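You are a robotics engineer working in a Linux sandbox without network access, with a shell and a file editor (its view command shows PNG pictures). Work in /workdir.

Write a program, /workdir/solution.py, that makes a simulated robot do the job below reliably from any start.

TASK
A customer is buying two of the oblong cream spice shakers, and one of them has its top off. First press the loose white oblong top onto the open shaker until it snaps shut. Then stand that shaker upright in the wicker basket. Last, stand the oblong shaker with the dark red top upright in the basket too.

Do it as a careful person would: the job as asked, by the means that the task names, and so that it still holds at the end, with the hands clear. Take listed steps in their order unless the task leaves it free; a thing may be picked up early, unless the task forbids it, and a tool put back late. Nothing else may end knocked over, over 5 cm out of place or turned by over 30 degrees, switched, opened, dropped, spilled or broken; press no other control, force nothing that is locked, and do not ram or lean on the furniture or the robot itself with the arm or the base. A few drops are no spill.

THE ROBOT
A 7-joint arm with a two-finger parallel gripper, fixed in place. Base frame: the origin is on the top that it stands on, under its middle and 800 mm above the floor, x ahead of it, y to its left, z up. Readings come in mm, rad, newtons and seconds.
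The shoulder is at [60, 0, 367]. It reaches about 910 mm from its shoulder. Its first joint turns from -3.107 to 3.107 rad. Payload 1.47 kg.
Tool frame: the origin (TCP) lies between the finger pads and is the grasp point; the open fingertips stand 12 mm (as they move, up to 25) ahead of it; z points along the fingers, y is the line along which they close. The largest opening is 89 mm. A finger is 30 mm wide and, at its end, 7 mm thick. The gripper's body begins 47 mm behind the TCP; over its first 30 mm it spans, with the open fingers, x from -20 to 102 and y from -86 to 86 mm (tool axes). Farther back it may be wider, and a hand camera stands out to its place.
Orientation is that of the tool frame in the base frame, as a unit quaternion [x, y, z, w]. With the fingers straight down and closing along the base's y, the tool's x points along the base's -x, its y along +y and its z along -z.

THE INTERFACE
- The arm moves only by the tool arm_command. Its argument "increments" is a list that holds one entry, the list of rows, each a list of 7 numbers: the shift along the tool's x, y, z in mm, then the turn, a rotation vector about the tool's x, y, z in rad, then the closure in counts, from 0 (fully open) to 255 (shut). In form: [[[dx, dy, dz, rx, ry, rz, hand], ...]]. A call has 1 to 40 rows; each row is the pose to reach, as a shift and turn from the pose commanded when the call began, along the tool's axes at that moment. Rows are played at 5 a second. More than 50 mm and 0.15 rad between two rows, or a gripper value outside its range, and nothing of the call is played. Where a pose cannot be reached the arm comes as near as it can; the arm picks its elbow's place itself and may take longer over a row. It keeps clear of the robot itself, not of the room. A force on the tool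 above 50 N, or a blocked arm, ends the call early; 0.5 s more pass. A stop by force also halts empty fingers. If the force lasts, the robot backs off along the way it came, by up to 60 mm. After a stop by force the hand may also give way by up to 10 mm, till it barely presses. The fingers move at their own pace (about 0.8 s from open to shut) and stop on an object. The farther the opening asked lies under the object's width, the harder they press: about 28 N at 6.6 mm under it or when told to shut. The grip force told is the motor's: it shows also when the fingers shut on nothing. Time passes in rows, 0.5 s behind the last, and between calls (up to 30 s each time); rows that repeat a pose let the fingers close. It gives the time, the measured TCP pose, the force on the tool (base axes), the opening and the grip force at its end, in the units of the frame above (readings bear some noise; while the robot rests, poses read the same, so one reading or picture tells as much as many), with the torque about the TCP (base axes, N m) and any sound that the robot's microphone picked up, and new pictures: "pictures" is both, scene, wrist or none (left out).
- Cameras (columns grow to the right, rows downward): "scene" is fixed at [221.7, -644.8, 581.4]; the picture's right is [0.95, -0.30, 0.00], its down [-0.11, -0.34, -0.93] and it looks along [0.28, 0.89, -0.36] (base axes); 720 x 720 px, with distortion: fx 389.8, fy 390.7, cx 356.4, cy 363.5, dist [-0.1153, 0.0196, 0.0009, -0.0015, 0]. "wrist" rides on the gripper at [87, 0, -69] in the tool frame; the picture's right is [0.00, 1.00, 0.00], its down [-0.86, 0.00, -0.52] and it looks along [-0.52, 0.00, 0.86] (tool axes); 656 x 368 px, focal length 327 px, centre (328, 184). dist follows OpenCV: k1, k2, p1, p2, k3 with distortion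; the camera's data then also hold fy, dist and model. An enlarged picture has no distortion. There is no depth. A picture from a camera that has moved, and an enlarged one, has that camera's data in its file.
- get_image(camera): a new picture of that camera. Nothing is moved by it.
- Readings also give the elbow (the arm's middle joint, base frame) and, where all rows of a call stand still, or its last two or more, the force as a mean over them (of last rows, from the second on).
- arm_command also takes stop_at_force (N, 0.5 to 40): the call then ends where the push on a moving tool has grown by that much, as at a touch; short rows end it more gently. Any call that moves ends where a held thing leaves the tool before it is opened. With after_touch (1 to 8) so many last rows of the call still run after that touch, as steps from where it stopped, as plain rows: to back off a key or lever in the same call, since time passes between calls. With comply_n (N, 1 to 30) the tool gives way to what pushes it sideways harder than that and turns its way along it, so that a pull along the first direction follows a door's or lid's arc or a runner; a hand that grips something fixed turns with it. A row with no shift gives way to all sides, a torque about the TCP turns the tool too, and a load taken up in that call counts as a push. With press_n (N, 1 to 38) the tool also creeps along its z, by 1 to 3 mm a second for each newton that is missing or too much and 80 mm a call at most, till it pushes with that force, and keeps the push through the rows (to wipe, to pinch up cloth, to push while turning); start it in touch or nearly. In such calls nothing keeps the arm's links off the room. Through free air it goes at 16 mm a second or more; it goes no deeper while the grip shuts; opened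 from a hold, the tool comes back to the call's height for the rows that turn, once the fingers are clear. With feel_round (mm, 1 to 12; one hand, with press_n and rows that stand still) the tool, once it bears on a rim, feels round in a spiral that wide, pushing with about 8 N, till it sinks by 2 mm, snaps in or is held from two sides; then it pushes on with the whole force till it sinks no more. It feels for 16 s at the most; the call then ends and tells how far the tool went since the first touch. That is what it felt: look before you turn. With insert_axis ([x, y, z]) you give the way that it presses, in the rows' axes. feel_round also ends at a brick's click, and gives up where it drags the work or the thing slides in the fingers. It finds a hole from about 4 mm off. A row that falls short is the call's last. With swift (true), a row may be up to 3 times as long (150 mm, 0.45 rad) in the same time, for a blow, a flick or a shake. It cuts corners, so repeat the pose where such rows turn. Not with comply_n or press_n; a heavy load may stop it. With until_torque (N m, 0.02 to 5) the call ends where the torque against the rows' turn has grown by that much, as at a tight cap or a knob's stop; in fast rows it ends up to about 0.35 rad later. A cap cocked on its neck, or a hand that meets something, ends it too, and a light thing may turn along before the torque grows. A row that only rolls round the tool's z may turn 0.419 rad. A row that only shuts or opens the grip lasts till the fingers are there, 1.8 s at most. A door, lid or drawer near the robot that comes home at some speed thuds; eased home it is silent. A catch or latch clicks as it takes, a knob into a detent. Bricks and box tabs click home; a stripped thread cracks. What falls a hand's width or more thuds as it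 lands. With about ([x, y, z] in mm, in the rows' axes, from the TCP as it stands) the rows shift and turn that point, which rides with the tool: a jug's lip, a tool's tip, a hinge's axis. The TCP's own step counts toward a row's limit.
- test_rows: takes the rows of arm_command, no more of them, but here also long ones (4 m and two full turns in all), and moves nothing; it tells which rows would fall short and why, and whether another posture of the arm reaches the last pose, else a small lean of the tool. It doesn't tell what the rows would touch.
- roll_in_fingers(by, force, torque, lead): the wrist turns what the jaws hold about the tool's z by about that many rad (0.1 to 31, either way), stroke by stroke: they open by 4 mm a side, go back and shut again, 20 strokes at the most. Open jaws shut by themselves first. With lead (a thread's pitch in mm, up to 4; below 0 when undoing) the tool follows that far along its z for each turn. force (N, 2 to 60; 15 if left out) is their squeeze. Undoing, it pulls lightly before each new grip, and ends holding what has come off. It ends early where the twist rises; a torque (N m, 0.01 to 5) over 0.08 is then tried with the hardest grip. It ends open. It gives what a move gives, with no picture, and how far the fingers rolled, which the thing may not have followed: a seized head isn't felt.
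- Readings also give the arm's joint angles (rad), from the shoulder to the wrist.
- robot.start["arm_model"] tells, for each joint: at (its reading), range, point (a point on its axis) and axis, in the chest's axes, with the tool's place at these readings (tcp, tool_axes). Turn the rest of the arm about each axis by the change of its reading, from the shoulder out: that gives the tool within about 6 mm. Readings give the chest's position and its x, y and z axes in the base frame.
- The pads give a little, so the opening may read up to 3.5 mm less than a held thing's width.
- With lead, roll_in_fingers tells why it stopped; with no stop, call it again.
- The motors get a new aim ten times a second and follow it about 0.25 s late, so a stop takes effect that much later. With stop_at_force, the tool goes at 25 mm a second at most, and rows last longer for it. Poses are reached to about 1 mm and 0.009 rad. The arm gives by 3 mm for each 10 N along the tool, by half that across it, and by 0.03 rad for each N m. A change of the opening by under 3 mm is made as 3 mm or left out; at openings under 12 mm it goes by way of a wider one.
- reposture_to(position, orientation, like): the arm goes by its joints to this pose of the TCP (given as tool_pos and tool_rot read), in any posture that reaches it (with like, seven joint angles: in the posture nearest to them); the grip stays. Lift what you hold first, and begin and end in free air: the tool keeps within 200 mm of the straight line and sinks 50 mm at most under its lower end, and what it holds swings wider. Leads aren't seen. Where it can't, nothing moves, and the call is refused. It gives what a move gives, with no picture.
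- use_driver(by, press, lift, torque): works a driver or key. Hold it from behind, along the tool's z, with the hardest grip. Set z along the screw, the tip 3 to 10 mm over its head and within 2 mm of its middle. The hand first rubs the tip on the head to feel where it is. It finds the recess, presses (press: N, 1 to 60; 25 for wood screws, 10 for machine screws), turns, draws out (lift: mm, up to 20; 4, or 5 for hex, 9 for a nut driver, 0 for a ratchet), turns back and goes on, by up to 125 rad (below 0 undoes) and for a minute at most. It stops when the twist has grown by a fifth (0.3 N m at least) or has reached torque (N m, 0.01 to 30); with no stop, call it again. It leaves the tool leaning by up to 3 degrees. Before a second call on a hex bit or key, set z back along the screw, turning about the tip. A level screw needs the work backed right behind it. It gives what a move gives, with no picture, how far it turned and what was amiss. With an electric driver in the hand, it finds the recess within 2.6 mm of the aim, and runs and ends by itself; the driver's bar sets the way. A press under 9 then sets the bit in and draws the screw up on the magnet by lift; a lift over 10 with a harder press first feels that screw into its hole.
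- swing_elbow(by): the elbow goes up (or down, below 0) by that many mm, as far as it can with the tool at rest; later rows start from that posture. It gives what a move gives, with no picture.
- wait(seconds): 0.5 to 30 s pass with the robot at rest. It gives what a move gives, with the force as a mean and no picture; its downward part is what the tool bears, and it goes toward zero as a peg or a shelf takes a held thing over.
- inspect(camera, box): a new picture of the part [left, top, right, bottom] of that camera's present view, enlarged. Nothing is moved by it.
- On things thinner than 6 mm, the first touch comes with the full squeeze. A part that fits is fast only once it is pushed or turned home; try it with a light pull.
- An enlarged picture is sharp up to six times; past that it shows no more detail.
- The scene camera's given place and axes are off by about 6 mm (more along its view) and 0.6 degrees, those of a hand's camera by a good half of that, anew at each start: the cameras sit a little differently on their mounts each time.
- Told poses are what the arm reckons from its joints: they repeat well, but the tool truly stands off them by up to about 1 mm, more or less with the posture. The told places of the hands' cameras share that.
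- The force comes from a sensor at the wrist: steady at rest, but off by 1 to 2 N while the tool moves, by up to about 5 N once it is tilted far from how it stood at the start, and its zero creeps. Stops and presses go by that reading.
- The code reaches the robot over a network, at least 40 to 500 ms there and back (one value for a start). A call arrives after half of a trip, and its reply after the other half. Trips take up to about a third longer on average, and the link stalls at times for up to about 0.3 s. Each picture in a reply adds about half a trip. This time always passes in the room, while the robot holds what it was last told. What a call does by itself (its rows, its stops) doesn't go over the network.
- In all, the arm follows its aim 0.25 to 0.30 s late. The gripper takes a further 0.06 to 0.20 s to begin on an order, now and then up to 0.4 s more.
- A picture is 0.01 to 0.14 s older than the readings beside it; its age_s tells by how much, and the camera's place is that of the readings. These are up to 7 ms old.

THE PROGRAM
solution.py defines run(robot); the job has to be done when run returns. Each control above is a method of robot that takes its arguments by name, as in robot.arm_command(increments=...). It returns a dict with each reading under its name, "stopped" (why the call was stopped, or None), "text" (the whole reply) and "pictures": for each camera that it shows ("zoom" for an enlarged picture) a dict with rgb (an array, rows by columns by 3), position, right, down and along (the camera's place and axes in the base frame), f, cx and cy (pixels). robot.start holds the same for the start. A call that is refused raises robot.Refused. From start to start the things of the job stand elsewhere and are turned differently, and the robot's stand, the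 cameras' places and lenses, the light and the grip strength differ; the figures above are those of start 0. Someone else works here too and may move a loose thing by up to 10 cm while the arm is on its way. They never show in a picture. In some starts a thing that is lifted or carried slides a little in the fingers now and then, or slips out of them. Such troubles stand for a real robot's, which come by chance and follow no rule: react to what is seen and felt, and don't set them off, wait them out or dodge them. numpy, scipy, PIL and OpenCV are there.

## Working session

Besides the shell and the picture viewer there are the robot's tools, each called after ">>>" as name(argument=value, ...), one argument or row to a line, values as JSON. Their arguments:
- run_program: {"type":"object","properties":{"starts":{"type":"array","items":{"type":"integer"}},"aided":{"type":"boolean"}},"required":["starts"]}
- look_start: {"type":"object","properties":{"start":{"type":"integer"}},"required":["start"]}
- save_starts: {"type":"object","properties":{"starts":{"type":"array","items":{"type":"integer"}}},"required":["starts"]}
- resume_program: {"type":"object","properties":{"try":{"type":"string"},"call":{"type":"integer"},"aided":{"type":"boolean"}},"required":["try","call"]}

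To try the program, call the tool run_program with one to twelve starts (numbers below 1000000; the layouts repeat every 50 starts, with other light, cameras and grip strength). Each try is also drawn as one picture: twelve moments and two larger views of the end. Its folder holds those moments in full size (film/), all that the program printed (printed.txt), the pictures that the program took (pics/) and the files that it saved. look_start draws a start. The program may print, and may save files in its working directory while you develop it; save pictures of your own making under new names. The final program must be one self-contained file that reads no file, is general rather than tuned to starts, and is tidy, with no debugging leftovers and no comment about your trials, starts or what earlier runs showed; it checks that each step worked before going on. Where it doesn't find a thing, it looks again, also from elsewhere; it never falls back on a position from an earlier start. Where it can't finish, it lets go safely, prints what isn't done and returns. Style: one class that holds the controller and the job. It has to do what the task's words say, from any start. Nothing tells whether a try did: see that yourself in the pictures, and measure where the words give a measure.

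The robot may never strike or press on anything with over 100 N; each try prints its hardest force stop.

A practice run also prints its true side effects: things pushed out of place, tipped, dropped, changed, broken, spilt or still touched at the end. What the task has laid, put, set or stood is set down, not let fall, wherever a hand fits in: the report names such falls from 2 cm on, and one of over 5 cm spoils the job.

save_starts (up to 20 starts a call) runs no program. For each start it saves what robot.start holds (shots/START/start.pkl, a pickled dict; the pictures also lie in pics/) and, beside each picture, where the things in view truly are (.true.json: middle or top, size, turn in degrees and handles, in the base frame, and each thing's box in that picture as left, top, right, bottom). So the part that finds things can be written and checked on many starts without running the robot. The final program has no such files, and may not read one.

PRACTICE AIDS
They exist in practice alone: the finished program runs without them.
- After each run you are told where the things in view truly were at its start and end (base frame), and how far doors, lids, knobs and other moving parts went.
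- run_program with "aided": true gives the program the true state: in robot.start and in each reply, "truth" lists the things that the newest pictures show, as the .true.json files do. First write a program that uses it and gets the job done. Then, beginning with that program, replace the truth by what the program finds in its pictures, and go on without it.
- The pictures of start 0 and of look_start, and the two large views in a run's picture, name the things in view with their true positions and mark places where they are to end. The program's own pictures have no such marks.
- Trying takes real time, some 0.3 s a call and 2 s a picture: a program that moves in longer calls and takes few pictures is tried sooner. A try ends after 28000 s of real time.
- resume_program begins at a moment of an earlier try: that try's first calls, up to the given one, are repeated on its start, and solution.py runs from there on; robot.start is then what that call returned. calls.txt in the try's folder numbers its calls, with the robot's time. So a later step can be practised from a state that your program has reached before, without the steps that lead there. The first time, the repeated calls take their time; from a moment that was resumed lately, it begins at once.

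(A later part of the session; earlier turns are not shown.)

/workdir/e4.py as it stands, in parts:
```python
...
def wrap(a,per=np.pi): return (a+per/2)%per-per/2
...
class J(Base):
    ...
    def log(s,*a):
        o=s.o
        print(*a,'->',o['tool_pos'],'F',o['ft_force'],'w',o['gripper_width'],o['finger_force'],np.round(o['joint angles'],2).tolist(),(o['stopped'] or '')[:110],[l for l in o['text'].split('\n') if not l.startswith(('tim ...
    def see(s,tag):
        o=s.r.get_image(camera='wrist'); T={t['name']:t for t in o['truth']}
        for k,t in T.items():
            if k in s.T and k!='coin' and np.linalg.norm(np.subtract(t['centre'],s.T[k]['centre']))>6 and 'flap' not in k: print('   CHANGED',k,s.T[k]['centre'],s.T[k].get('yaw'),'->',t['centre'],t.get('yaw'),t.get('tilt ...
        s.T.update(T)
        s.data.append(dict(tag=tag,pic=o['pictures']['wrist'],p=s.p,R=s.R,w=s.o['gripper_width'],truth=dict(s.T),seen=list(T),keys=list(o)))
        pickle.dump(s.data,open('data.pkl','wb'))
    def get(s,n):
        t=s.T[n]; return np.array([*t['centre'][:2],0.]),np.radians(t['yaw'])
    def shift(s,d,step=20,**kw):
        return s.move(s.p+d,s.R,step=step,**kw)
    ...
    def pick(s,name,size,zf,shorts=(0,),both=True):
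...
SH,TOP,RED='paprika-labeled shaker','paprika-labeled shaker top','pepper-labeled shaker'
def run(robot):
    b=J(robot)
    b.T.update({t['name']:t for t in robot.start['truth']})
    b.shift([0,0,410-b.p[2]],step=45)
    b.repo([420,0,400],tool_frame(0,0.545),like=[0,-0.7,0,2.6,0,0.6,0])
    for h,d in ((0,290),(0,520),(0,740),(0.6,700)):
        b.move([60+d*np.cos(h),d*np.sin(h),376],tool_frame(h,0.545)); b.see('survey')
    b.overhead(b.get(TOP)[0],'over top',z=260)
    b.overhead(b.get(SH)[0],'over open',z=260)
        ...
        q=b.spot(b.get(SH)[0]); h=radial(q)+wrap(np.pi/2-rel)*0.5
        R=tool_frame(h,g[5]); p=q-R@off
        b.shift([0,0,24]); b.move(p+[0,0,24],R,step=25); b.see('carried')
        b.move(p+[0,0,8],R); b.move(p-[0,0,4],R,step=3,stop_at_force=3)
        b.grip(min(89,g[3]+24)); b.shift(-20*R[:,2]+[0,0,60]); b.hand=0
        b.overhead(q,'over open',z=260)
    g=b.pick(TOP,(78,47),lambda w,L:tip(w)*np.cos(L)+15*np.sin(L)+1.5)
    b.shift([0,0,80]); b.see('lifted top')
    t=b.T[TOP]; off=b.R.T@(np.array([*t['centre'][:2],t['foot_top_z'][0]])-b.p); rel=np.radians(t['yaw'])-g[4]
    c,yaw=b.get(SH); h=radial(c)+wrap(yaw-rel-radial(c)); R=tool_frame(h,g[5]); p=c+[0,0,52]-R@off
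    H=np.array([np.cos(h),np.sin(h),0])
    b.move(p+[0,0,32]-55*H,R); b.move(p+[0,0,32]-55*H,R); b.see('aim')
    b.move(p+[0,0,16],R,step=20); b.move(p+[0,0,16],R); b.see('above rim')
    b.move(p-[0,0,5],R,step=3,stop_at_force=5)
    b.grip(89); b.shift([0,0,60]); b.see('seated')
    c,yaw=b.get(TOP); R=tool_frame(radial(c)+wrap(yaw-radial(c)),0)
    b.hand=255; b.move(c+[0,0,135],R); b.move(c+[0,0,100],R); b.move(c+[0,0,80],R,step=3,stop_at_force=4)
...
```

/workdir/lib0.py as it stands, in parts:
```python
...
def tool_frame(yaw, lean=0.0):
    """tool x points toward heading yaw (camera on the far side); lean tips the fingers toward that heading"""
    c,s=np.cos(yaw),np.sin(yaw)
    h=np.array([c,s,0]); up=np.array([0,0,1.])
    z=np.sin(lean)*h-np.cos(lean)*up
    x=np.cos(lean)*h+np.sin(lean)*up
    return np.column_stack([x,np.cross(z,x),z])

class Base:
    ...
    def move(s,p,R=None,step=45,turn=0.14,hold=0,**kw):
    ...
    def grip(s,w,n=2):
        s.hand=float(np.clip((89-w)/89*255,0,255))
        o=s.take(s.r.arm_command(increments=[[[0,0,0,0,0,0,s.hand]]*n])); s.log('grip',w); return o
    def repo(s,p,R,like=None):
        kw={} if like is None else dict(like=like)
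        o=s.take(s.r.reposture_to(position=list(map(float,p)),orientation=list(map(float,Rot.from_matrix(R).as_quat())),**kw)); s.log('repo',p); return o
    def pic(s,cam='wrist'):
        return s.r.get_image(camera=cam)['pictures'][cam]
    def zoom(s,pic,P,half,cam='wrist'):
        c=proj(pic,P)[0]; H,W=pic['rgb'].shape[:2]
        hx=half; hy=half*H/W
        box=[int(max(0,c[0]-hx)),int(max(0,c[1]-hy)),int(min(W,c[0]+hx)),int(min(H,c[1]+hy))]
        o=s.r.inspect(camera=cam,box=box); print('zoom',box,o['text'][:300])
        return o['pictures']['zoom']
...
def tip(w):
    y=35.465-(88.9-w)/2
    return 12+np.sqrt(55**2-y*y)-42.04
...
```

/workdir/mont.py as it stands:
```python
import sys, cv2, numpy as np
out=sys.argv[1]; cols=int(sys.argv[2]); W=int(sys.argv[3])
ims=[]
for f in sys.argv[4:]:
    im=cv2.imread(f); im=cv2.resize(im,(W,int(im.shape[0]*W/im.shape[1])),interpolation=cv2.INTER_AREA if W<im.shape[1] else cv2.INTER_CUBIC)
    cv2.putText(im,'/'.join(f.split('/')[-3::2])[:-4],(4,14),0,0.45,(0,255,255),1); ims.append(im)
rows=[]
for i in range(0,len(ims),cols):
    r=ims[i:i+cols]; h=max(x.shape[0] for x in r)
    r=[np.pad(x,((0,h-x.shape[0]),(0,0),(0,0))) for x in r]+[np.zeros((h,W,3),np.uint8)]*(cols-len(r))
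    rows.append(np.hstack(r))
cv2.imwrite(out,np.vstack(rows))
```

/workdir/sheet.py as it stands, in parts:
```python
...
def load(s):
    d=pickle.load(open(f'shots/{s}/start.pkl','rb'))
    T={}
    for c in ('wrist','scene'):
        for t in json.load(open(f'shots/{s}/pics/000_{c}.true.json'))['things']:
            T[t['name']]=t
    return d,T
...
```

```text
move [269.7  19.7 110.6] -> [269.0, 19.9, 111.0] F [0.1, 0.1, -0.9] w 47.4 27.6 [0.29, -0.32, -0.34, 3.15, -0.35, 0.31, -1.25]  []
   CHANGED pepper-labeled shaker [270.0, 20.0, 30.0] -90.0 -> [269.0, 20.0, 70.0] -90.0 0
   CHANGED pepper-labeled shaker top [270.0, 20.0, 59.0] -90.0 -> [269.0, 20.0, 99.0] -90.0 0
move [269.   19.9 181. ] -> [269.3, 19.9, 180.7] F [0.0, 0.0, -0.9] w 47.4 27.8 [0.3, -0.77, -0.3, 3.11, -0.3, 0.8, -1.28]  []
move [553.2 -36.8 180.6] -> [553.0, -37.3, 181.4] F [-0.1, -0.1, -0.7] w 47.4 28.1 [0.34, 0.31, -0.43, 2.13, 0.2, 0.73, -1.54]  []
   CHANGED pepper-labeled shaker [269.0, 20.0, 70.0] -90.0 -> [553.0, -37.0, 141.0] -104.0 0
   CHANGED pepper-labeled shaker top [269.0, 20.0, 99.0] -90.0 -> [553.0, -37.0, 169.0] -104.0 0
move [553.2 -36.8  95.6] -> [552.2, -36.6, 95.8] F [0.0, 0.1, -0.5] w 47.4 27.7 [0.29, 0.52, -0.36, 2.13, 0.34, 0.55, -1.65]  []
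move [553.2 -36.8  70.6] -> [554.1, -37.0, 77.5] F [0.2, -0.1, 0.5] w 47.4 27.8 [0.27, 0.56, -0.33, 2.12, 0.36, 0.51, -1.65] stopped in row 7: the force on the tool changed by as much as was asked; the commanded pose now lies on the ro []
grip 62 -> [554.1, -37.0, 77.5] F [0.2, 0.0, -0.5] w 62.2 0.1 [0.27, 0.56, -0.33, 2.12, 0.36, 0.51, -1.65]  []
move [554.1 -37.  187.5] -> [553.3, -37.5, 187.5] F [-0.1, 0.3, -0.5] w 62.2 0.1 [0.34, 0.3, -0.43, 2.12, 0.18, 0.76, -1.53]  []
move [553.3 -37.5 217.5] -> [554.2, -37.2, 216.8] F [-0.1, 0.0, -0.6] w 88.8 0.0 [0.35, 0.25, -0.44, 2.09, 0.14, 0.83, -1.5]  []
   CHANGED pepper-labeled shaker [553.0, -37.0, 141.0] -104.0 -> [554.0, -37.0, 37.0] -104.0 0
   CHANGED pepper-labeled shaker top [553.0, -37.0, 169.0] -104.0 -> [554.0, -37.0, 66.0] -104.0 0
move [555.5 -43.6 275.9] -> [555.3, -43.4, 276.0] F [0.0, 0.1, 0.9] w 88.8 0.0 [0.26, -0.09, -0.36, 2.54, -0.12, 0.14, 0.08]  []
move [555.5 -43.6 275.9] -> [556.0, -44.0, 276.0] F [0.1, 0.6, 0.7] w 88.8 0.0 [0.25, -0.09, -0.36, 2.54, -0.13, 0.14, 0.1]  []

start 1: the program ran to its end; ended at 164 s after 111 calls; force stops 0; side effects: none; picture: runs/010_start1/film.png
truly, at the start (base frame, mm): paprika-labeled shaker middle [876.0, -88.0, 30.0], turned 89.0 degrees; wicker basket middle [476.0, -172.0, 41.0], turned 171.0 degrees; pepper-labeled shaker middle [220.0, -130.0, 30.0], turned -90.0 degrees; scale power switch middle [548.0, 14.0, 22.0], slid to 0.0 (shut 0.0, open 8.0); rubber stamp middle [410.0, 120.0, 39.0], turned 0.0 degrees; coin middle [450.0, 10.0, 1.0], turned -90.0 degrees; coin middle [405.0, 10.0, 1.0], turned -20.0 degrees; kitchen scale middle [615.0, 100.0, 9.0], turned 0.0 degrees; kitchen scale tare button middle [670.0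, 14.0, 19.0], slid to -0.0 (shut 0.0, open 2.0); spray bottle middle [270.0, 200.0, 135.0], turned -80.0 degrees; sponge middle [310.0, 30.0, 16.0]; marker cap middle [399.0, 189.0, 10.0], turned 8.0 degrees; marker pen middle [392.0, 240.0, 9.0], turned 8.0 degrees; cash box key middle [580.0, 307.0, 37.0], turned to 0.0 degrees (shut 0.0, open 90.0); pepper-labeled shaker top middle [220.0, -130.0, 59.0], turned -90.0 degrees; pepper-labeled shaker flap middle [220.0, -154.0, 65.0], turned to -0.0 degrees (shut 0.0, open 120.0)
truly, at the end (base frame, mm): paprika-labeled shaker middle [518.0, -179.0, 37.0], turned -99.0 degrees; wicker basket middle [476.0, -172.0, 41.0], turned 171.0 degrees; pepper-labeled shaker middle [434.0, -165.0, 37.0], turned -99.0 degrees; pepper-labeled shaker flap middle [431.0, -189.0, 72.0], turned to -0.0 degrees (shut 0.0, open 120.0); pepper-labeled shaker top middle [434.0, -165.0, 66.0], turned -99.0 degrees; paprika-labeled shaker flap middle [521.0, -160.0, 72.0], turned to -0.0 degrees (shut 0.0, open 120.0); paprika-labeled shaker top middle [518.0, -179.0, 66.0], turned 81.0 degrees; coin middle [450.0, 10.0, 1.0], turned -90.0 degrees; coin middle [405.0, 10.0, 1.0], turned -20.0 degrees; scale power switch middle [548.0, 14.0, 22.0], slid to 0.0 (shut 0.0, open 8.0); sponge middle [310.0, 30.0, 16.0]; rubber stamp middle [410.0, 120.0, 39.0], turned 0.0 degrees; kitchen scale tare button middle [670.0, 14.0, 19.0], slid to -0.0 (shut 0.0, open 2.0); kitchen scale middle [615.0, 100.0, 9.0], turned 0.0 degrees; spray bottle middle [270.0, 200.0, 135.0], turned -80.0 degrees
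truly, parts that move: scale power switch slides from 0 (shut) to 8 (open) mm: 0 at the start, 0 to 0 on the way, 0 at the end; kitchen scale tare button slides from 0 (shut) to 2 (open) mm: -0 at the start, -0 to -0 on the way, -0 at the end; cash box key turns from 0 (shut) to 90 (open) degrees: 0 at the start, 0 to 0 on the way, 0 at the end; pepper-labeled shaker flap turns from 0 (shut) to 120 (open) degrees: -0 at the start, -0 to -0 on the way, -0 at the end; spray bottle trigger turns from 0 (shut) to 20 (open) degrees: -0 at the start, -0 to -0 on the way, -0 at the end; salt-labeled shaker flap turns from 0 (shut) to 120 (open) degrees: -0 at the start, -0 to -0 on the way, -0 at the end; paprika-labeled shaker flap turns from 0 (shut) to 120 (open) degrees: -0 at the start, -0 to -0 on the way, -0 at the end; dial turns from 0 (shut) to 355 (open) degrees: 0 at the start, 0 to 0 on the way, 0 at the end

move [ 220. -130.   95.] -> [221.0, -130.0, 95.1] F [-0.3, 0.3, 0.8] w 70.7 0.1 [-0.48, -0.2, -0.33, 3.15, -0.33, 0.2, 1.09]  []
move [ 220. -130.   70.] -> [219.5, -129.7, 70.1] F [-0.2, 0.6, 0.6] w 70.7 0.1 [-0.44, 0.01, -0.34, 3.14, -0.28, -0.01, 1.06]  []
move [ 220. -130.   70.] -> [220.1, -130.1, 69.9] F [0.0, 0.6, 0.3] w 70.7 0.0 [-0.45, 0.01, -0.33, 3.14, -0.27, -0.01, 1.06]  []
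grip 35 -> [220.2, -130.2, 69.9] F [-0.2, 0.5, 0.4] w 47.1 28.1 [-0.45, 0.01, -0.33, 3.14, -0.27, -0.01, 1.06]  []
move [ 220.2 -130.2  109.9] -> [219.7, -129.5, 110.0] F [0.0, 0.5, -0.2] w 47.1 28.1 [-0.3, -0.36, -0.65, 3.14, -0.67, 0.35, 1.29]  []
   CHANGED pepper-labeled shaker [220.0, -130.0, 30.0] -90.0 -> [220.0, -130.0, 70.0] -90.0 0
   CHANGED pepper-labeled shaker top [220.0, -130.0, 59.0] -90.0 -> [220.0, -130.0, 98.0] -90.0 0
move [ 219.7 -129.5  180. ] -> [219.4, -129.4, 180.4] F [-0.2, 0.5, 0.0] w 47.1 28.0 [-0.31, -0.86, -0.54, 3.11, -0.53, 0.88, 1.24]  []
move [ 434.5 -165.4  179.9] -> [433.4, -168.1, 180.2] F [0.1, 0.5, 0.0] w 47.1 27.6 [0.13, 0.06, -0.55, 2.45, 0.05, 0.63, 1.27]  []
   CHANGED pepper-labeled shaker [220.0, -130.0, 70.0] -90.0 -> [433.0, -168.0, 140.0] -99.0 0
   CHANGED pepper-labeled shaker top [220.0, -130.0, 98.0] -90.0 -> [434.0, -168.0, 169.0] -99.0 0
move [ 434.5 -165.4   94.9] -> [435.5, -163.6, 94.8] F [0.3, 0.5, 0.0] w 47.1 28.2 [0.08, 0.34, -0.44, 2.46, 0.38, 0.4, 1.04]  []
move [ 434.5 -165.4   69.9] -> [434.6, -165.4, 77.3] F [0.0, 0.8, 1.1] w 47.1 27.9 [0.04, 0.39, -0.4, 2.44, 0.43, 0.36, 0.99] stopped in row 7: the force on the tool changed by as much as was asked; the commanded pose now lies on the ro []
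grip 62 -> [434.6, -165.4, 77.3] F [0.1, 0.8, 0.5] w 62.0 0.0 [0.04, 0.39, -0.4, 2.44, 0.44, 0.36, 0.99]  []
move [ 434.6 -165.4  187.3] -> [435.7, -165.2, 187.8] F [0.3, 0.5, 0.9] w 62.0 0.0 [0.19, 0.04, -0.6, 2.45, 0.04, 0.66, 1.28]  []
move [ 435.7 -165.2  217.8] -> [435.3, -165.6, 216.7] F [0.1, 0.3, 0.4] w 88.7 0.0 [0.19, -0.04, -0.61, 2.42, -0.03, 0.75, 1.33]  []
   CHANGED pepper-labeled shaker [433.0, -168.0, 140.0] -99.0 -> [434.0, -165.0, 37.0] -99.0 0
   CHANGED pepper-labeled shaker top [434.0, -168.0, 169.0] -99.0 -> [434.0, -165.0, 66.0] -99.0 0
move [ 440.3 -157.2  275.9] -> [439.9, -156.6, 276.2] F [-0.2, 0.5, -0.1] w 88.7 0.0 [0.14, -0.45, -0.65, 2.77, -0.82, 0.27, 0.59]  []
move [ 440.3 -157.2  275.9] -> [440.9, -157.3, 276.5] F [-0.2, 0.6, 0.1] w 88.7 0.1 [0.14, -0.45, -0.66, 2.77, -0.81, 0.26, 0.59]  []
```

```bash
cd /workdir; f(){ sed -e 's/ \[[-0-9., ]*\]  *\[/ [/; s/paprika-labeled //; s/\[\]//; s/  */ /g' | cut -c1-150; }; echo 18; sed -n 11,62p runs/010_start18/printed.txt | grep -n "PLAN\|CHANGED\|SPOT\|stopped\|grip\|press\|heard\|reach" | f; echo 12;  sed -n 11,66p runs/010_start12/printed.txt | grep -n "PLAN\|CHANGED\|SPOT\|stopped\|grip\|press\|heard\|reach" | f; echo 20; sed -n 11,42p runs/010_start20/printed.txt | grep -n "PLAN\|CHANGED\|SPOT\|stopped\|grip\|press\|heard\|reach" | f;  echo 24; sed -n 11,42p runs/010_start24/printed.txt | grep -n "PLAN\|CHANGED\|SPOT\|stopped\|grip\|press\|heard\|reach" | f
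```

```text
18
1:PLAN (array([888., -80., 62.]), 64, array([27., 55., 0.]), 7)
4:grip 88 -> [836.1, -105.6, 100.3] F [0.4, -0.2, 0.1] w 88.8 0.0 
8:grip 52 -> [888.1, -80.1, 61.5] F [0.2, 0.1, 0.6] w 64.0 27.7 
9:SPOT (np.float64(-245.97078199250637), array([740., -80., 0.]), np.float64(80.0))
12: CHANGED shaker [894.0, -77.0, 30.0] -63.0 -> [740.0, -79.0, 55.0] -97.0 0
14:move [733.4 -79.4 57.5] -> [733.3, -80.4, 61.6] F [-0.1, 0.0, 0.4] w 63.6 28.3 [-0.5, 1.18, 0.54, 1.82, 0.23, -0.78, -0.66] stopped in row 4: the f
15:grip 88 -> [733.3, -80.4, 61.6] F [-0.1, -0.1, 0.3] w 88.4 0.0 
20: CHANGED shaker [740.0, -79.0, 55.0] -97.0 -> [739.0, -81.0, 30.0] -100.0 0
21:PLAN (array([840., 20., 22.]), 78, array([ 0., 20., 0.]), 0)
27:grip 66 -> [839.7, 20.9, 22.3] F [-0.3, 0.1, 0.4] w 77.9 27.6 
29: CHANGED shaker top [840.0, 21.0, 8.0] -90.0 -> [840.0, 21.0, 88.0] -90.0 0
32: CHANGED shaker top [840.0, 21.0, 88.0] -90.0 -> [684.0, -74.0, 90.0] -91.0 2
35: CHANGED shaker top [684.0, -74.0, 90.0] -91.0 -> [739.0, -81.0, 75.0] -91.0 2
36:move [738.4 -80.7 69.3] -> [738.8, -80.3, 83.9] F [0.1, -0.2, 1.0] w 76.9 26.7 [0.25, 0.94, -0.41, 1.57, 0.7, 0.41, -0.39] stopped in row 6: the fo
37:grip 89 -> [738.1, -81.1, 83.8] F [0.2, -0.1, 0.1] w 88.8 0.1 
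39: CHANGED shaker top [739.0, -81.0, 75.0] -91.0 -> [739.0, -81.0, 68.0] -90.0 0
42:move [739. -81. 80.] -> [739.6, -80.6, 99.5] F [0.1, -0.1, 0.1] w 0.0 18.1 [0.26, 1.18, -0.71, 1.07, 0.73, 1.13, 1.14] stopped in row 3: the force 
43:press 20 -> [740.6, -81.1, 98.9] F [-4.8, 0.9, 20.3] w 0.0 22.4 
44:press 29 -> [740.4, -81.2, 98.8] F [-1.5, 0.3, 27.4] w 0.0 22.0 
45:press 38 -> [740.5, -81.2, 98.7] F [-0.9, -0.5, 36.6] w 0.0 21.9 
50: CHANGED shaker [739.0, -81.0, 30.0] -100.0 -> [745.0, -82.0, 30.0] -106.0 0
51: CHANGED shaker top [739.0, -81.0, 68.0] -90.0 -> [637.0, -10.0, 8.0] -87.0 0
52:PLAN (array([637., -10., 70.]), 47, array([-87., 0., 0.]), 0)
12
1:PLAN (array([857., -91., 62.]), 64, array([-38., 32., 0.]), 3)
4:grip 88 -> [827.3, -67.2, 121.0] F [1.5, 1.1, -1.5] w 88.9 0.0 
8:grip 52 -> [856.6, -90.6, 60.6] F [1.9, 1.5, -1.3] w 63.5 21.6 
9:SPOT (np.float64(-281.3913999745381), array([740., -80., 0.]), np.float64(80.0))
12: CHANGED shaker [858.0, -92.0, 30.0] 52.0 -> [740.0, -80.0, 55.0] 86.0 2
14:move [738.1 -79.7 56.6] -> [738.4, -79.9, 60.4] F [0.2, 0.8, -1.1] w 63.5 21.5 [-0.14, 0.93, 0.0, 1.76, -0.13, -0.11, 0.11] stopped in row 4: the f
15:grip 88 -> [738.5, -79.9, 60.4] F [0.3, 1.0, -1.6] w 87.8 0.1 
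19: CHANGED shaker [740.0, -80.0, 55.0] 86.0 -> [739.0, -80.0, 30.0] 86.0 0
20:PLAN (array([840., 20., 22.]), 78, array([ 0., 20., 0.]), 0)
26:grip 66 -> [840.5, 19.8, 23.5] F [0.4, 1.2, 1.6] w 77.9 21.6 
28: CHANGED shaker top [840.0, 20.0, 8.0] -90.0 -> [840.0, 19.0, 86.0] -90.0 0
31: CHANGED shaker top [840.0, 19.0, 86.0] -90.0 -> [683.0, -76.0, 89.0] -94.0 0
34: CHANGED shaker top [683.0, -76.0, 89.0] -94.0 -> [738.0, -80.0, 74.0] -94.0 0
35:move [738.1 -79.7 69. ] -> [738.1, -79.7, 78.1] F [0.4, 0.6, -0.4] w 77.9 22.1 [-0.18, 0.89, 0.06, 1.61, -0.09, 0.29, 0.01] stopped in row 7: the f
36:grip 89 -> [738.1, -79.8, 78.0] F [0.1, 0.8, -0.8] w 88.9 0.1 
38: CHANGED shaker top [738.0, -80.0, 74.0] -94.0 -> [738.0, -80.0, 63.0] -94.0 16
41:move [738. -80. 80.] -> [739.0, -80.4, 96.5] F [-0.5, 0.0, 0.5] w 0.0 14.6 [0.03, 1.06, -0.25, 1.11, 0.26, 1.0, 1.4] stopped in row 4: the force on
42:press 20 -> [745.9, -80.8, 97.1] F [-2.4, 0.8, 20.2] w 0.0 14.6 
43:press 29 -> [749.6, -81.0, 97.2] F [-1.2, 0.2, 29.0] w 0.0 14.0 
44:press 38 -> [753.9, -82.4, 97.3] F [-0.2, 0.2, 2.3] w 0.0 16.1 [0.02, 1.07, -0.25, 1.1, 0.28, 0.94, 1.39] stopped in row 6: the arm was blocked; th
48:PLAN (array([734., -79., 70.]), 47, array([-94., 0., 0.]), 0)
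51:grip 71 -> [733.5, -80.2, 138.9] F [0.0, 0.4, 0.2] w 70.7 0.1 ['stops so far: 1']
55:grip 35 -> [734.5, -78.5, 70.2] F [-0.6, 0.0, 0.5] w 48.3 21.7 ['stops so far: 1']
20
1:PLAN (array([840., 20., 22.]), 78, array([ 0., 20., 0.]), 0)
7:grip 66 -> [840.8, 19.7, 23.3] F [0.0, 0.5, 2.7] w 77.9 27.5 
9: CHANGED shaker top [841.0, 20.0, 8.0] -90.0 -> [841.0, 20.0, 86.0] -90.0 0
12: CHANGED shaker top [841.0, 20.0, 86.0] -90.0 -> [605.0, -33.0, 91.0] -110.0 1
15: CHANGED shaker top [605.0, -33.0, 91.0] -110.0 -> [659.0, -46.0, 75.0] -110.0 7
16:move [659.4 -45.5 70.3] -> [660.5, -45.9, 84.0] F [-0.6, 0.0, 1.0] w 77.6 27.5 [0.06, 0.68, -0.12, 2.0, 0.0, 0.13, 0.22] stopped in row 5: the forc
17:grip 89 -> [659.5, -45.5, 83.8] F [-0.6, 0.0, 0.3] w 88.7 0.2 
19: CHANGED shaker top [659.0, -46.0, 75.0] -110.0 -> [659.0, -45.0, 68.0] -111.0 0
22:move [659. -45. 80.] -> [658.6, -44.0, 100.5] F [0.3, 0.0, 0.1] w 0.0 22.3 [-0.29, 0.76, 0.26, 1.66, -0.26, 0.76, -1.12] stopped in row 3: the forc
23:press 20 -> [663.0, -44.0, 100.4] F [-1.6, 0.3, 19.2] w 0.0 22.1 
24:press 29 -> [663.2, -43.9, 100.3] F [-2.2, 0.3, 28.3] w 0.0 22.1 
25:press 38 -> [663.2, -43.9, 100.3] F [-2.1, 0.2, 37.0] w 0.0 22.0 
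30: CHANGED shaker [660.0, -45.0, 30.0] 76.0 -> [670.0, -48.0, 30.0] 61.0 0
31: CHANGED shaker top [659.0, -45.0, 68.0] -111.0 -> [670.0, -48.0, 60.0] -120.0 0
32:PLAN (array([670., -48., 70.]), 47, array([60., 0., 0.]), 0)
24
1:PLAN (array([826., 238., 62.]), 39, array([29., 25., 0.]), 3)
4: CHANGED shaker [827.0, 239.0, 30.0] -151.0 -> [858.0, 321.0, 30.0] -124.0 0
5:PLAN (array([845., 311., 62.]), 39, array([ 39., 55., -17.]), 15)
9:grip 63 -> [800.4, 274.9, 102.1] F [0.5, 1.9, -0.2] w 62.9 0.1 
13:grip 27 -> [845.9, 311.4, 62.3] F [0.1, 2.1, 0.1] w 38.9 27.7 
14:SPOT (np.float64(-110.1293391872851), array([590., 430., 0.]), np.float64(85.0))
17: CHANGED shaker [859.0, 322.0, 30.0] -134.0 -> [589.0, 431.0, 54.0] -92.0 0
18: CHANGED cash box key [630.0, 457.0, 37.0] None -> [578.0, 475.0, 37.0] None None
19: CHANGED cash box lid [630.0, 547.0, 76.0] None -> [599.0, 563.0, 76.0] None None
20: CHANGED cash box [630.0, 550.0, 27.0] 0.0 -> [599.0, 566.0, 27.0] -13.0 0
21: CHANGED dial [820.0, 390.0, 48.0] None -> [811.0, 408.0, 48.0] None None
22: CHANGED kitchen timer [820.0, 390.0, 17.0] 0.0 -> [811.0, 408.0, 17.0] -10.0 0
24:move [587.1 413.4 58.3] -> [587.0, 413.6, 62.6] F [-0.2, 2.6, -1.5] w 38.9 28.4 [-0.35, 1.48, 0.98, 1.74, -0.59, 0.04, -1.01] stopped in row 4: the
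25:grip 63 -> [587.1, 413.6, 62.6] F [-0.1, 2.3, -1.9] w 62.5 0.1 
30: CHANGED shaker [589.0, 431.0, 54.0] -92.0 -> [590.0, 431.0, 30.0] -93.0 0
31:PLAN (array([840., 20., 22.]), 78, array([ 0., 20., 0.]), 0)
```

```bash
cd /workdir; python3 - <<'E'
s=open('e4.py').read()
s=s[:s.index('def run(robot)')]
s=s.replace("        print(*a,'->',o['tool_pos']","        print(*a,file=LOG,flush=True,end=' '); print('->',o['tool_pos']").replace("'mean','stopped'))])","'mean','stopped'))],file=LOG,flush=True)")
s="LOG=open('log.txt','w')\n"+s
open('lib1.py','w').write(s)
E
cat > e5.py <<'E'
def exact(b,p,R,tol=0.35):
    for _ in range(6):
        b.move(p,R)
        if np.linalg.norm((b.p-p)[:2])<tol: break
def run(robot):
    b=J(robot)
    b.shift([0,0,410-b.p[2]],step=45)
    b.repo([420,0,400],tool_frame(0,0.545),like=[0,-0.7,0,2.6,0,0.6,0])
    b.move([740,0,300],tool_frame(0,0.545)); b.see('survey')
    g=b.pick(TOP,(78,47),lambda w,L:tip(w)*np.cos(L)+15*np.sin(L)+1.5)
    b.shift([0,0,8]); b.shift([-110,-80,0]); b.shift([0,0,-12],step=3,stop_at_force=3); b.grip(89); b.shift([0,0,80]); b.see('x')
    g=b.pick(TOP,(90,47),lambda w,L:tip(w)+1.5)
    b.shift([0,0,80]); b.see('lifted')
    p0,R0=b.p,b.R
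    b.move([600,0,330],R0)
    sp=b.pic('scene'); d=sp['position']-b.p; d/=np.linalg.norm(d)
    b.move([600,100,380],tool_frame(np.pi/2*np.sign(R0[1,0])*(-1),0)) if R0[1,0]<0 else None
    b.move([500,250,420],tool_frame(2.0,1.35)); b.see('tilted')
    sp=b.pic('scene'); b.zoom(sp,b.p+15*b.R[:,2],55,'scene')
    b.move([600,100,380],tool_frame(np.pi/2,0)); b.move([680,45,130],b.R); b.see('back')
    for dx,dy,da in [(0,0,0),(0,1,0),(0,2,0),(0,3,0),(0,-1,0),(0,-2,0),(0,-3,0),(1,0,0),(2,0,0),(3,0,0),(-1,0,0),(-2,0,0),(-3,0,0),(0,0,2),(0,0,4),(0,0,6),(0,0,-2),(0,0,-4),(0,0,-6)]:
        b.see('t')
        t=b.T[TOP]; off=b.R.T@(np.array([*t['centre'][:2],t['foot_top_z'][0]])-b.p); hd=np.arctan2(b.R[1,0],b.R[0,0]); rel=wrap(np.radians(t['yaw'])-hd)
        c,yaw=b.get(SH); R=tool_frame(hd+wrap(yaw-rel-hd)+np.radians(da),0); p=c+[0,0,52]-R@off+R@[dx,dy,0]
        exact(b,p+[0,0,13],R); q=b.p.copy()
        b.shift([0,0,-18],step=2,stop_at_force=3); q2=b.p.copy(); F=b.o['ft_force']; b.see('down')
        print((dx,dy,da),'err',np.round(R.T@(q-p),1)[:2],np.round(R.T@(q2-p),1)[:2],'h %.1f'%(q2[2]-p[2]),F,b.T[SH]['centre'],b.T[SH]['yaw'],b.T[TOP]['centre'],b.T[TOP]['yaw'],b.T[TOP]['tilt'],np.round(off,1))
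        b.shift([0,0,22])
E
cat lib0.py lib1.py e5.py | sed "s/print('   CHANGED'/print(file=LOG,end='');0 and print('   CHANGED'/" > solution.py
```

```text
(no output)
```

>>> run_program(
  starts=[33],
  aided=true,
)

```text
start 33: the program ran to its end; ended at 221 s after 230 calls; force stops 0; side effects: shaker/cap is still touched; picture: runs/011_start33/film.png
truly, at the start (base frame, mm): paprika-labeled shaker middle [676.0, 45.0, 30.0], turned 96.0 degrees; wicker basket middle [482.0, -58.0, 41.0], turned 4.0 degrees; pepper-labeled shaker middle [270.0, 20.0, 30.0], turned -90.0 degrees; spray bottle trigger middle [314.0, 386.0, 225.0], turned to -0.0 degrees (shut 0.0, open 20.0); rubber stamp middle [460.0, 270.0, 39.0], turned 0.0 degrees; spray bottle middle [320.0, 350.0, 135.0], turned -80.0 degrees; coin middle [455.0, 160.0, 1.0], turned -20.0 degrees; coin middle [500.0, 160.0, 1.0], turned -90.0 degrees; sponge middle [360.0, 180.0, 16.0]; marker cap middle [449.0, 339.0, 10.0], turned 8.0 degrees; scale power switch middle [598.0, 164.0, 22.0], slid to 0.0 (shut 0.0, open 8.0); marker pen middle [442.0, 390.0, 9.0], turned 8.0 degrees; kitchen scale middle [665.0, 250.0, 9.0], turned 0.0 degrees; pepper-labeled shaker top middle [270.0, 20.0, 59.0], turned -90.0 degrees; kitchen scale tare button middle [720.0, 164.0, 19.0], slid to -0.0 (shut 0.0, open 2.0); cash box key middle [630.0, 457.0, 37.0], turned to 0.0 degrees (shut 0.0, open 90.0)
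truly, at the end (base frame, mm): paprika-labeled shaker middle [676.0, 45.0, 30.0], turned 96.0 degrees; wicker basket middle [482.0, -58.0, 41.0], turned 4.0 degrees; pepper-labeled shaker middle [270.0, 20.0, 30.0], turned -90.0 degrees; paprika-labeled shaker top middle [600.0, 74.0, 351.0], turned 151.0 degrees; paprika-labeled shaker flap middle [584.0, 84.0, 358.0], turned to -0.0 degrees (shut 0.0, open 120.0); scale power switch middle [598.0, 164.0, 22.0], slid to 0.0 (shut 0.0, open 8.0); kitchen scale tare button middle [720.0, 164.0, 19.0], slid to -0.0 (shut 0.0, open 2.0); kitchen scale middle [665.0, 250.0, 9.0], turned 0.0 degrees; coin middle [455.0, 160.0, 1.0], turned -20.0 degrees; rubber stamp middle [460.0, 270.0, 39.0], turned 0.0 degrees; sponge middle [360.0, 180.0, 16.0]; spray bottle trigger middle [314.0, 386.0, 225.0], turned to -0.0 degrees (shut 0.0, open 20.0); salt-labeled shaker flap middle [916.0, 170.0, 65.0], turned to -0.0 degrees (shut 0.0, open 120.0)
truly, parts that move: spray bottle trigger turns from 0 (shut) to 20 (open) degrees: -0 at the start, -0 to -0 on the way, -0 at the end; scale power switch slides from 0 (shut) to 8 (open) mm: 0 at the start, 0 to 0 on the way, 0 at the end; kitchen scale tare button slides from 0 (shut) to 2 (open) mm: -0 at the start, -0 to -0 on the way, -0 at the end; cash box key turns from 0 (shut) to 90 (open) degrees: 0 at the start, 0 to 0 on the way, 0 at the end; pepper-labeled shaker flap turns from 0 (shut) to 120 (open) degrees: -0 at the start, -0 to -0 on the way, -0 at the end; paprika-labeled shaker flap turns from 0 (shut) to 120 (open) degrees: -0 at the start, -0 to -0 on the way, -0 at the end; salt-labeled shaker flap turns from 0 (shut) to 120 (open) degrees: -0 at the start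, -0 to -0 on the way, -0 at the end; dial turns from 0 (shut) to 355 (open) degrees: 0 at the start, 0 to 0 on the way, 0 at the end
1, 0) err [ 29.9 -65.5] [ 30.3 -65.2] h 241.4 [-0.1, -0.2, -0.4] [676.0, 45.0, 30.0] 96.0 [608.0, 69.0, 302.0] 150.0 2 [-0.4  0.7 25.8]
(0, 2, 0) err [ 29.6 -68.2] [ 29.6 -67.9] h 245.5 [0.1, 0.3, -0.5] [676.0, 45.0, 30.0] 96.0 [607.0, 68.0, 307.0] 150.0 2 [-0.6 -0.1 26.1]
(0, 3, 0) err [ 29.5 -68.9] [ 29.9 -69.2] h 249.1 [-0.5, 0.2, -0.5] [676.0, 45.0, 30.0] 96.0 [607.0, 68.0, 310.0] 150.0 2 [-0.3 -0.1 25.9]
(0, -1, 0) err [ 29.6 -65. ] [ 29.5 -65.1] h 253.6 [0.0, 0.4, -0.4] [676.0, 45.0, 30.0] 96.0 [607.0, 68.0, 315.0] 150.0 2 [-0.4 -0.1 26.2]
(0, -2, 0) err [ 28.9 -63.9] [ 28.7 -64.1] h 257.6 [-0.1, 0.4, -0.1] [676.0, 45.0, 30.0] 96.0 [607.0, 67.0, 319.0] 150.0 2 [-0.7  0.6 25.8]
(0, -3, 0) err [ 29.7 -63.6] [ 29.5 -64. ] h 262.3 [-0.1, 0.2, -0.4] [676.0, 45.0, 30.0] 96.0 [606.0, 67.0, 323.0] 150.0 2 [ 0.1  0.1 25.6]
(1, 0, 0) err [ 28.7 -66.1] [ 28.7 -65.9] h 265.9 [-0.1, 0.3, -0.1] [676.0, 45.0, 30.0] 96.0 [606.0, 67.0, 327.0] 150.0 2 [ 0.5  1.  25.3]
(2, 0, 0) err [ 26.7 -67. ] [ 26.5 -67.3] h 269.4 [-0.2, 0.3, -0.4] [676.0, 45.0, 30.0] 96.0 [606.0, 67.0, 331.0] 150.0 2 [-0.4  0.1 26. ]
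(3, 0, 0) err [ 24.8 -68.6] [ 24.6 -67.7] h 273.8 [0.1, 0.1, -0.3] [676.0, 45.0, 30.0] 96.0 [606.0, 67.0, 335.0] 150.0 2 [-0.9 -0.1 25.6]
(-1, 0, 0) err [ 29.1 -68.2] [ 28.8 -68.2] h 277.7 [-0.3, 0.1, 0.0] [676.0, 45.0, 30.0] 96.0 [606.0, 66.0, 339.0] 150.0 2 [-0.3 -0.3 25.6]
(-2, 0, 0) err [ 29.3 -68.3] [ 28.5 -68.5] h 282.4 [0.0, 0.3, -0.2] [676.0, 45.0, 30.0] 96.0 [605.0, 65.0, 343.0] 150.0 2 [-0.9  0.1 25.6]
(-3, 0, 0) err [ 32.7 -68.6] [ 33.9 -68.4] h 275.0 [-0.2, 0.4, -0.3] [676.0, 45.0, 30.0] 96.0 [604.0, 69.0, 336.0] 150.0 2 [-0.4  0.5 25.7]
(0, 0, 2) err [ 35.3 -68. ] [ 35.9 -68.1] h 268.2 [-0.1, 0.2, -0.1] [676.0, 45.0, 30.0] 96.0 [603.0, 71.0, 329.0] 150.0 2 [-0.4 -0.1 25.4]
(0, 0, 4) err [ 40.5 -66.3] [ 40.3 -66.5] h 261.2 [-0.4, 0.4, -0.3] [676.0, 45.0, 30.0] 96.0 [602.0, 73.0, 323.0] 151.0 3 [-0.3  0.3 26.3]
(0, 0, 6) err [ 44.4 -66.6] [ 44.1 -66.7] h 255.7 [-0.4, 0.2, -0.3] [676.0, 45.0, 30.0] 96.0 [601.0, 75.0, 317.0] 151.0 3 [-0.4 -0.2 25.8]
(0, 0, -2) err [ 35.  -71.1] [ 35.3 -70.9] h 259.3 [-0.3, 0.3, 0.0] [676.0, 45.0, 30.0] 96.0 [601.0, 75.0, 321.0] 151.0 3 [-0.2  0.9 26.4]
(0, 0, -4) err [ 31.9 -72.7] [ 31.8 -72.7] h 262.9 [0.0, 0.4, 0.1] [676.0, 45.0, 30.0] 96.0 [601.0, 74.0, 325.0] 151.0 3 [-0.4  0.6 26.9]
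(0, 0, -6) err [ 29.2 -74.1] [ 29.4 -74.1] h 267.2 [-0.2, 0.3, -0.5] [676.0, 45.0, 30.0] 96.0 [601.0, 75.0, 329.0] 151.0 3 [-0.5  0.  26.9]
```

```bash
cd /workdir; grep -n "reach" runs/011_start33/log.txt | head -2 | cut -c1-330; grep -n "get_image\|inspect" runs/011_start33/calls.txt | head -12 | tr '\n' ';'; python3 mont.py view/m.png 1 600 runs/011_start33/pics/*zoom.png
```

```text
25:move [600 100 380] -> [600.3, 65.6, 363.8] F [0.0, 0.0, -0.4] w 47.2 27.8 [1.0, 1.42, -2.07, 1.53, 1.42, 2.07, 3.05]  ['out of reach, approached as far as the arm can: row 16 (row 16: joint 7 at its end (1 is at the shoulder); short by 3.0 mm and 0.087 rad)']
26:move [500 250 420] -> [597.6, 70.7, 363.9] F [0.7, 0.1, -0.3] w 47.2 27.4 [0.94, 1.51, -2.17, 1.52, 1.53, 2.2, 3.06]  ['out of reach, approached as far as the arm can: row 1 (row 1: joint 7 at its end (1 is at the shoulder); short by 16.0 mm and 0.105 rad)']
4:4 7.3 s get_image;7:7 10.8 s get_image;12:12 17.0 s get_image;18:18 24.9 s get_image;22:22 30.4 s get_image;28:28 37.8 s get_image;30:30 39.6 s get_image;32:32 41.6 s get_image;35:35 48.1 s get_image;36:36 48.3 s get_image;37:37 48.5 s inspect;40:40 50.4 s get_image;
```

View /workdir/view/m.png

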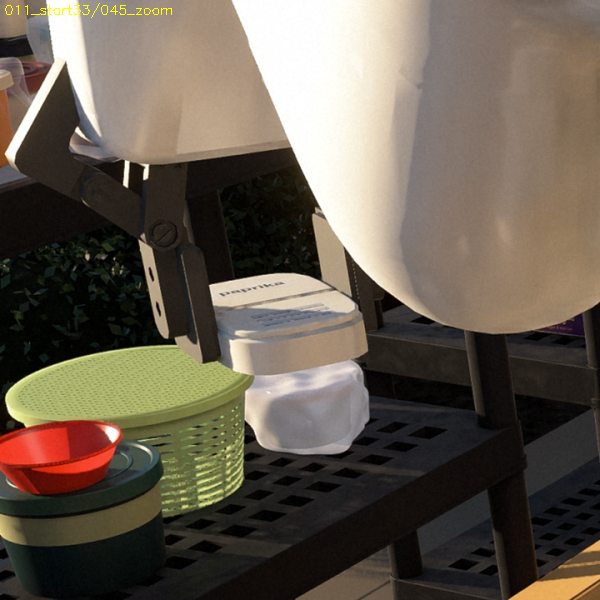

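```bash
cd /workdir; python3 - <<'E'
s=open('e5.py').read()
a=s.index("    b.shift([0,0,410"); c=s.index("    for dx,dy,da in")
s=s[:a]+"    b.hand=(89-35)/89*255; b.move([690,20,130],b.R); b.see('a'); b.move([676,90,130],b.R); b.see('b')\n"+s[c:]
s=s.replace("print((dx,dy,da),'err',np.round(R.T@(q-p),1)[:2],np.round(R.T@(q2-p),1)[:2],'h %.1f'%(q2[2]-p[2]),F,b.T[SH]['centre'],b.T[SH]['yaw'],b.T[TOP]['centre'],b.T[TOP]['yaw'],b.T[TOP]['tilt'],np.round(off,1))","print(dx,dy,da,np.round(R.T@(q2-p),1)[:2],'h %.1f'%(q2[2]-p[2]),*map(int,[*b.T[SH]['centre'][:2],b.T[SH]['yaw'],*b.T[TOP]['centre'],b.T[TOP]['yaw'],b.T[TOP]['tilt']]))")
open('e5.py','w').write(s)
E
cat lib0.py lib1.py e5.py | sed "s/print('   CHANGED'/print(file=LOG,end='');0 and print('   CHANGED'/" > solution.py
```

```text
(no output)
```

>>> resume_program(
  try="runs/011_start33",
  call=30,
  aided=true,
)

```text
start 33: the program ran to its end; ended at 176 s after 158 calls; force stops 0; side effects: shaker/cap is still touched; picture: runs/012_start33/film.png
truly, at the start (base frame, mm): paprika-labeled shaker middle [676.0, 45.0, 30.0], turned 96.0 degrees; wicker basket middle [482.0, -58.0, 41.0], turned 4.0 degrees; pepper-labeled shaker middle [270.0, 20.0, 30.0], turned -90.0 degrees; spray bottle trigger middle [314.0, 386.0, 225.0], turned to -0.0 degrees (shut 0.0, open 20.0); rubber stamp middle [460.0, 270.0, 39.0], turned 0.0 degrees; spray bottle middle [320.0, 350.0, 135.0], turned -80.0 degrees; coin middle [455.0, 160.0, 1.0], turned -20.0 degrees; coin middle [500.0, 160.0, 1.0], turned -90.0 degrees; sponge middle [360.0, 180.0, 16.0]; marker cap middle [449.0, 339.0, 10.0], turned 8.0 degrees; scale power switch middle [598.0, 164.0, 22.0], slid to 0.0 (shut 0.0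, open 8.0); marker pen middle [442.0, 390.0, 9.0], turned 8.0 degrees; kitchen scale middle [665.0, 250.0, 9.0], turned 0.0 degrees; pepper-labeled shaker top middle [270.0, 20.0, 59.0], turned -90.0 degrees; kitchen scale tare button middle [720.0, 164.0, 19.0], slid to -0.0 (shut 0.0, open 2.0); cash box key middle [630.0, 457.0, 37.0], turned to 0.0 degrees (shut 0.0, open 90.0)
truly, at the end (base frame, mm): paprika-labeled shaker middle [681.0, 43.0, 30.0], turned 95.0 degrees; wicker basket middle [482.0, -58.0, 41.0], turned 4.0 degrees; pepper-labeled shaker middle [270.0, 20.0, 30.0], turned -90.0 degrees; paprika-labeled shaker top middle [680.0, 43.0, 90.0], turned -91.0 degrees; paprika-labeled shaker flap middle [680.0, 24.0, 96.0], turned to -0.0 degrees (shut 0.0, open 120.0); kitchen scale tare button middle [720.0, 164.0, 19.0], slid to -0.0 (shut 0.0, open 2.0); scale power switch middle [598.0, 164.0, 22.0], slid to 0.0 (shut 0.0, open 8.0); kitchen scale middle [665.0, 250.0, 9.0], turned 0.0 degrees; coin middle [500.0, 160.0, 1.0], turned -90.0 degrees; salt-labeled shaker flap middle [916.0, 170.0, 65.0], turned to -0.0 degrees (shut 0.0, open 120.0); coin middle [455.0, 160.0, 1.0], turned -20.0 degrees; salt-labeled shaker top middle [915.0, 190.0, 59.0], turned -86.0 degrees; salt-labeled shaker middle [915.0, 190.0, 30.0], turned -86.0 degrees; rubber stamp middle [460.0, 270.0, 39.0], turned 0.0 degrees; sponge middle [360.0, 180.0, 16.0]; dial middle [820.0, 390.0, 48.0], turned to 0.0 degrees (shut 0.0, open 355.0)
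truly, parts that move: spray bottle trigger turns from 0 (shut) to 20 (open) degrees: -0 at the start, -0 to -0 on the way, -0 at the end; scale power switch slides from 0 (shut) to 8 (open) mm: 0 at the start, 0 to 0 on the way, 0 at the end; kitchen scale tare button slides from 0 (shut) to 2 (open) mm: -0 at the start, -0 to -0 on the way, -0 at the end; cash box key turns from 0 (shut) to 90 (open) degrees: 0 at the start, 0 to 0 on the way, 0 at the end; pepper-labeled shaker flap turns from 0 (shut) to 120 (open) degrees: -0 at the start, -0 to -0 on the way, -0 at the end; paprika-labeled shaker flap turns from 0 (shut) to 120 (open) degrees: -0 at the start, -0 to -0 on the way, -0 at the end; salt-labeled shaker flap turns from 0 (shut) to 120 (open) degrees: -0 at the start, -0 to -0 on the way, -0 at the end; dial turns from 0 (shut) to 355 (open) degrees: 0 at the start, 0 to 0 on the way, 0 at the end
0 0 0 [0.2 0.5] h 0.6 676 44 96 676 44 60 -84 1
0 1 0 [ 0.1 -0.2] h 0.2 676 43 96 676 43 60 -84 1
0 2 0 [0.8 0.1] h 7.2 675 43 96 674 43 67 -84 0
0 3 0 [ 0.1 -0.2] h 7.1 675 43 96 672 42 67 -84 1
0 -1 0 [ 0.5 -0.5] h 7.5 676 43 96 677 42 67 -84 0
0 -2 0 [ 0.3 -0.4] h 7.7 677 43 96 679 44 68 -84 0
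0 -3 0 [0.  0.5] h 7.6 678 44 96 680 43 68 -84 0
1 0 0 [0.3 0.1] h -0.4 678 43 95 678 42 60 -84 0
2 0 0 [-0.5 -0.2] h 0.4 678 41 96 678 41 60 -85 0
3 0 0 [ 0.6 -1. ] h 7.6 679 41 95 679 38 67 -84 2
-1 0 0 [-0.  -0.7] h -0.6 679 42 95 679 42 61 -85 2
-2 0 0 [ 0.9 -0.8] h -0.1 680 43 95 680 43 60 -86 1
-3 0 0 [0.1 0. ] h 7.6 680 43 95 680 46 67 -85 1
0 0 2 [ 0.1 -0.4] h 6.8 680 43 96 681 43 67 -83 1
0 0 4 [ 0.6 -0.1] h 7.5 681 43 97 680 42 67 -80 1
0 0 6 [ 0.1 -0.2] h 7.5 681 43 97 681 44 68 -77 0
0 0 -2 [-0.3 -0.2] h 8.0 682 43 97 681 43 67 -86 1
0 0 -4 [ 0.3 -0.3] h 0.3 681 43 96 681 43 60 -86 0
0 0 -6 [-0.2 -0.3] h 8.0 681 43 95 681 43 68 -91 1
```

```bash
cd /workdir; cat > dat.py <<'E'
import pickle, glob, numpy as np, cv2
from lib0 import proj, tool_frame
RUNS=['009_start7']+[f'010_start{s}' for s in (30,18,5,8,12,20,24,1)]+['012_start33']
def data(r): return pickle.load(open(f'/workdir/runs/{r}/data.pkl','rb'))
SH,TOP,RED,BK='paprika-labeled shaker','paprika-labeled shaker top','pepper-labeled shaker','wicker basket'
def grid(ims,cols,path='view/m.png',scale=1):
    ims=[i if i.ndim==3 else np.dstack([i]*3) for i in ims]
    ims=ims+[ims[0]*0]*(-len(ims)%cols)
    g=np.vstack([np.hstack(ims[i:i+cols]) for i in range(0,len(ims),cols)])
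    cv2.imwrite(path,cv2.resize(g,None,fx=scale,fy=scale,interpolation=cv2.INTER_AREA)[...,::-1])
E
python3 - <<'E'
from dat import *
np.set_printoptions(precision=2,suppress=True,linewidth=200)
for r in RUNS[:3]:
    D=data(r)
    o=np.array([d['R'].T@(d['pic']['position']-d['p']) for d in D]); print(r,o.mean(0),o.std(0))
    b=np.array([d['pic']['position']-d['p']-d['R']@o.mean(0) for d in D]); print(b[::3].T)
    a=np.array([d['R'].T@d['pic']['along'] for d in D]); print(a.mean(0)*1000,a.std(0)*1000)
print([d['tag'][:14] for d in D], D[0]['keys'])
ims=[]
for r in RUNS[:4]:
    ims+=[d['pic']['rgb'] for d in data(r)[:3]]
grid(ims,3,scale=0.8)
E
```

```text
009_start7 [ 86.45   0.44 -69.5 ] [0.79 0.31 0.33]
[[ 0.28 -0.84 -1.1  -0.24  0.01 -0.02 -0.25 -0.37 -0.3  -0.58]
 [-0.02  0.9   0.57 -0.03 -0.15 -0.04 -0.73 -0.03 -0.75 -0.22]
 [ 0.09  0.22 -3.42 -0.02  0.17  0.42 -0.21 -0.2  -0.3  -0.22]]
[-516.4     0.74  856.35] [1.47 1.13 0.9 ]
010_start30 [ 87.02   0.11 -69.39] [0.29 0.36 0.32]
[[ 0.89  0.34  0.22  0.19 -0.21  0.55  0.6  -0.19  0.06  0.43]
 [ 0.12 -0.22  0.06  0.19 -0.28  0.07  0.35 -0.59  0.21 -0.32]
 [-0.18 -0.33 -0.12 -0.66  0.65  0.57  0.14  0.15  0.37  0.01]]
[-517.01    0.72  855.99] [1.32 0.87 0.79]
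010_start18 [ 86.64   0.21 -69.43] [0.44 0.43 0.34]
[[ 0.59 -0.38 -0.4   0.03  0.3   0.11 -0.32  0.05 -0.65 -0.18]
 [-0.15  0.03 -0.16 -0.07 -0.48 -0.07 -0.77 -0.68 -0.44 -0.76]
 [-0.25  0.3  -0.78 -0.08 -0.11  0.37  0.   -0.55  0.11  0.01]]
[-517.29    0.18  855.83] [1.64 1.39 0.99]
['survey', 'survey', 'survey', 'survey', 'over top', 'over open', 'hover paprika-', 'held paprika-l', 'carried', 'over open', 'hover paprika-', 'held paprika-l', 'lifted top', 'aim', 'above rim', 'seated', 'basket', 'hover paprika-', 'held paprika-l', 'lifted paprika', 'over basket', 'placed paprika', 'basket', 'hover pepper-l', 'held pepper-la', 'lifted pepper-', 'over basket', 'placed pepper-', 'basket'] ['stopped', 'text', 'taken', 'truth', 'pictures']
```

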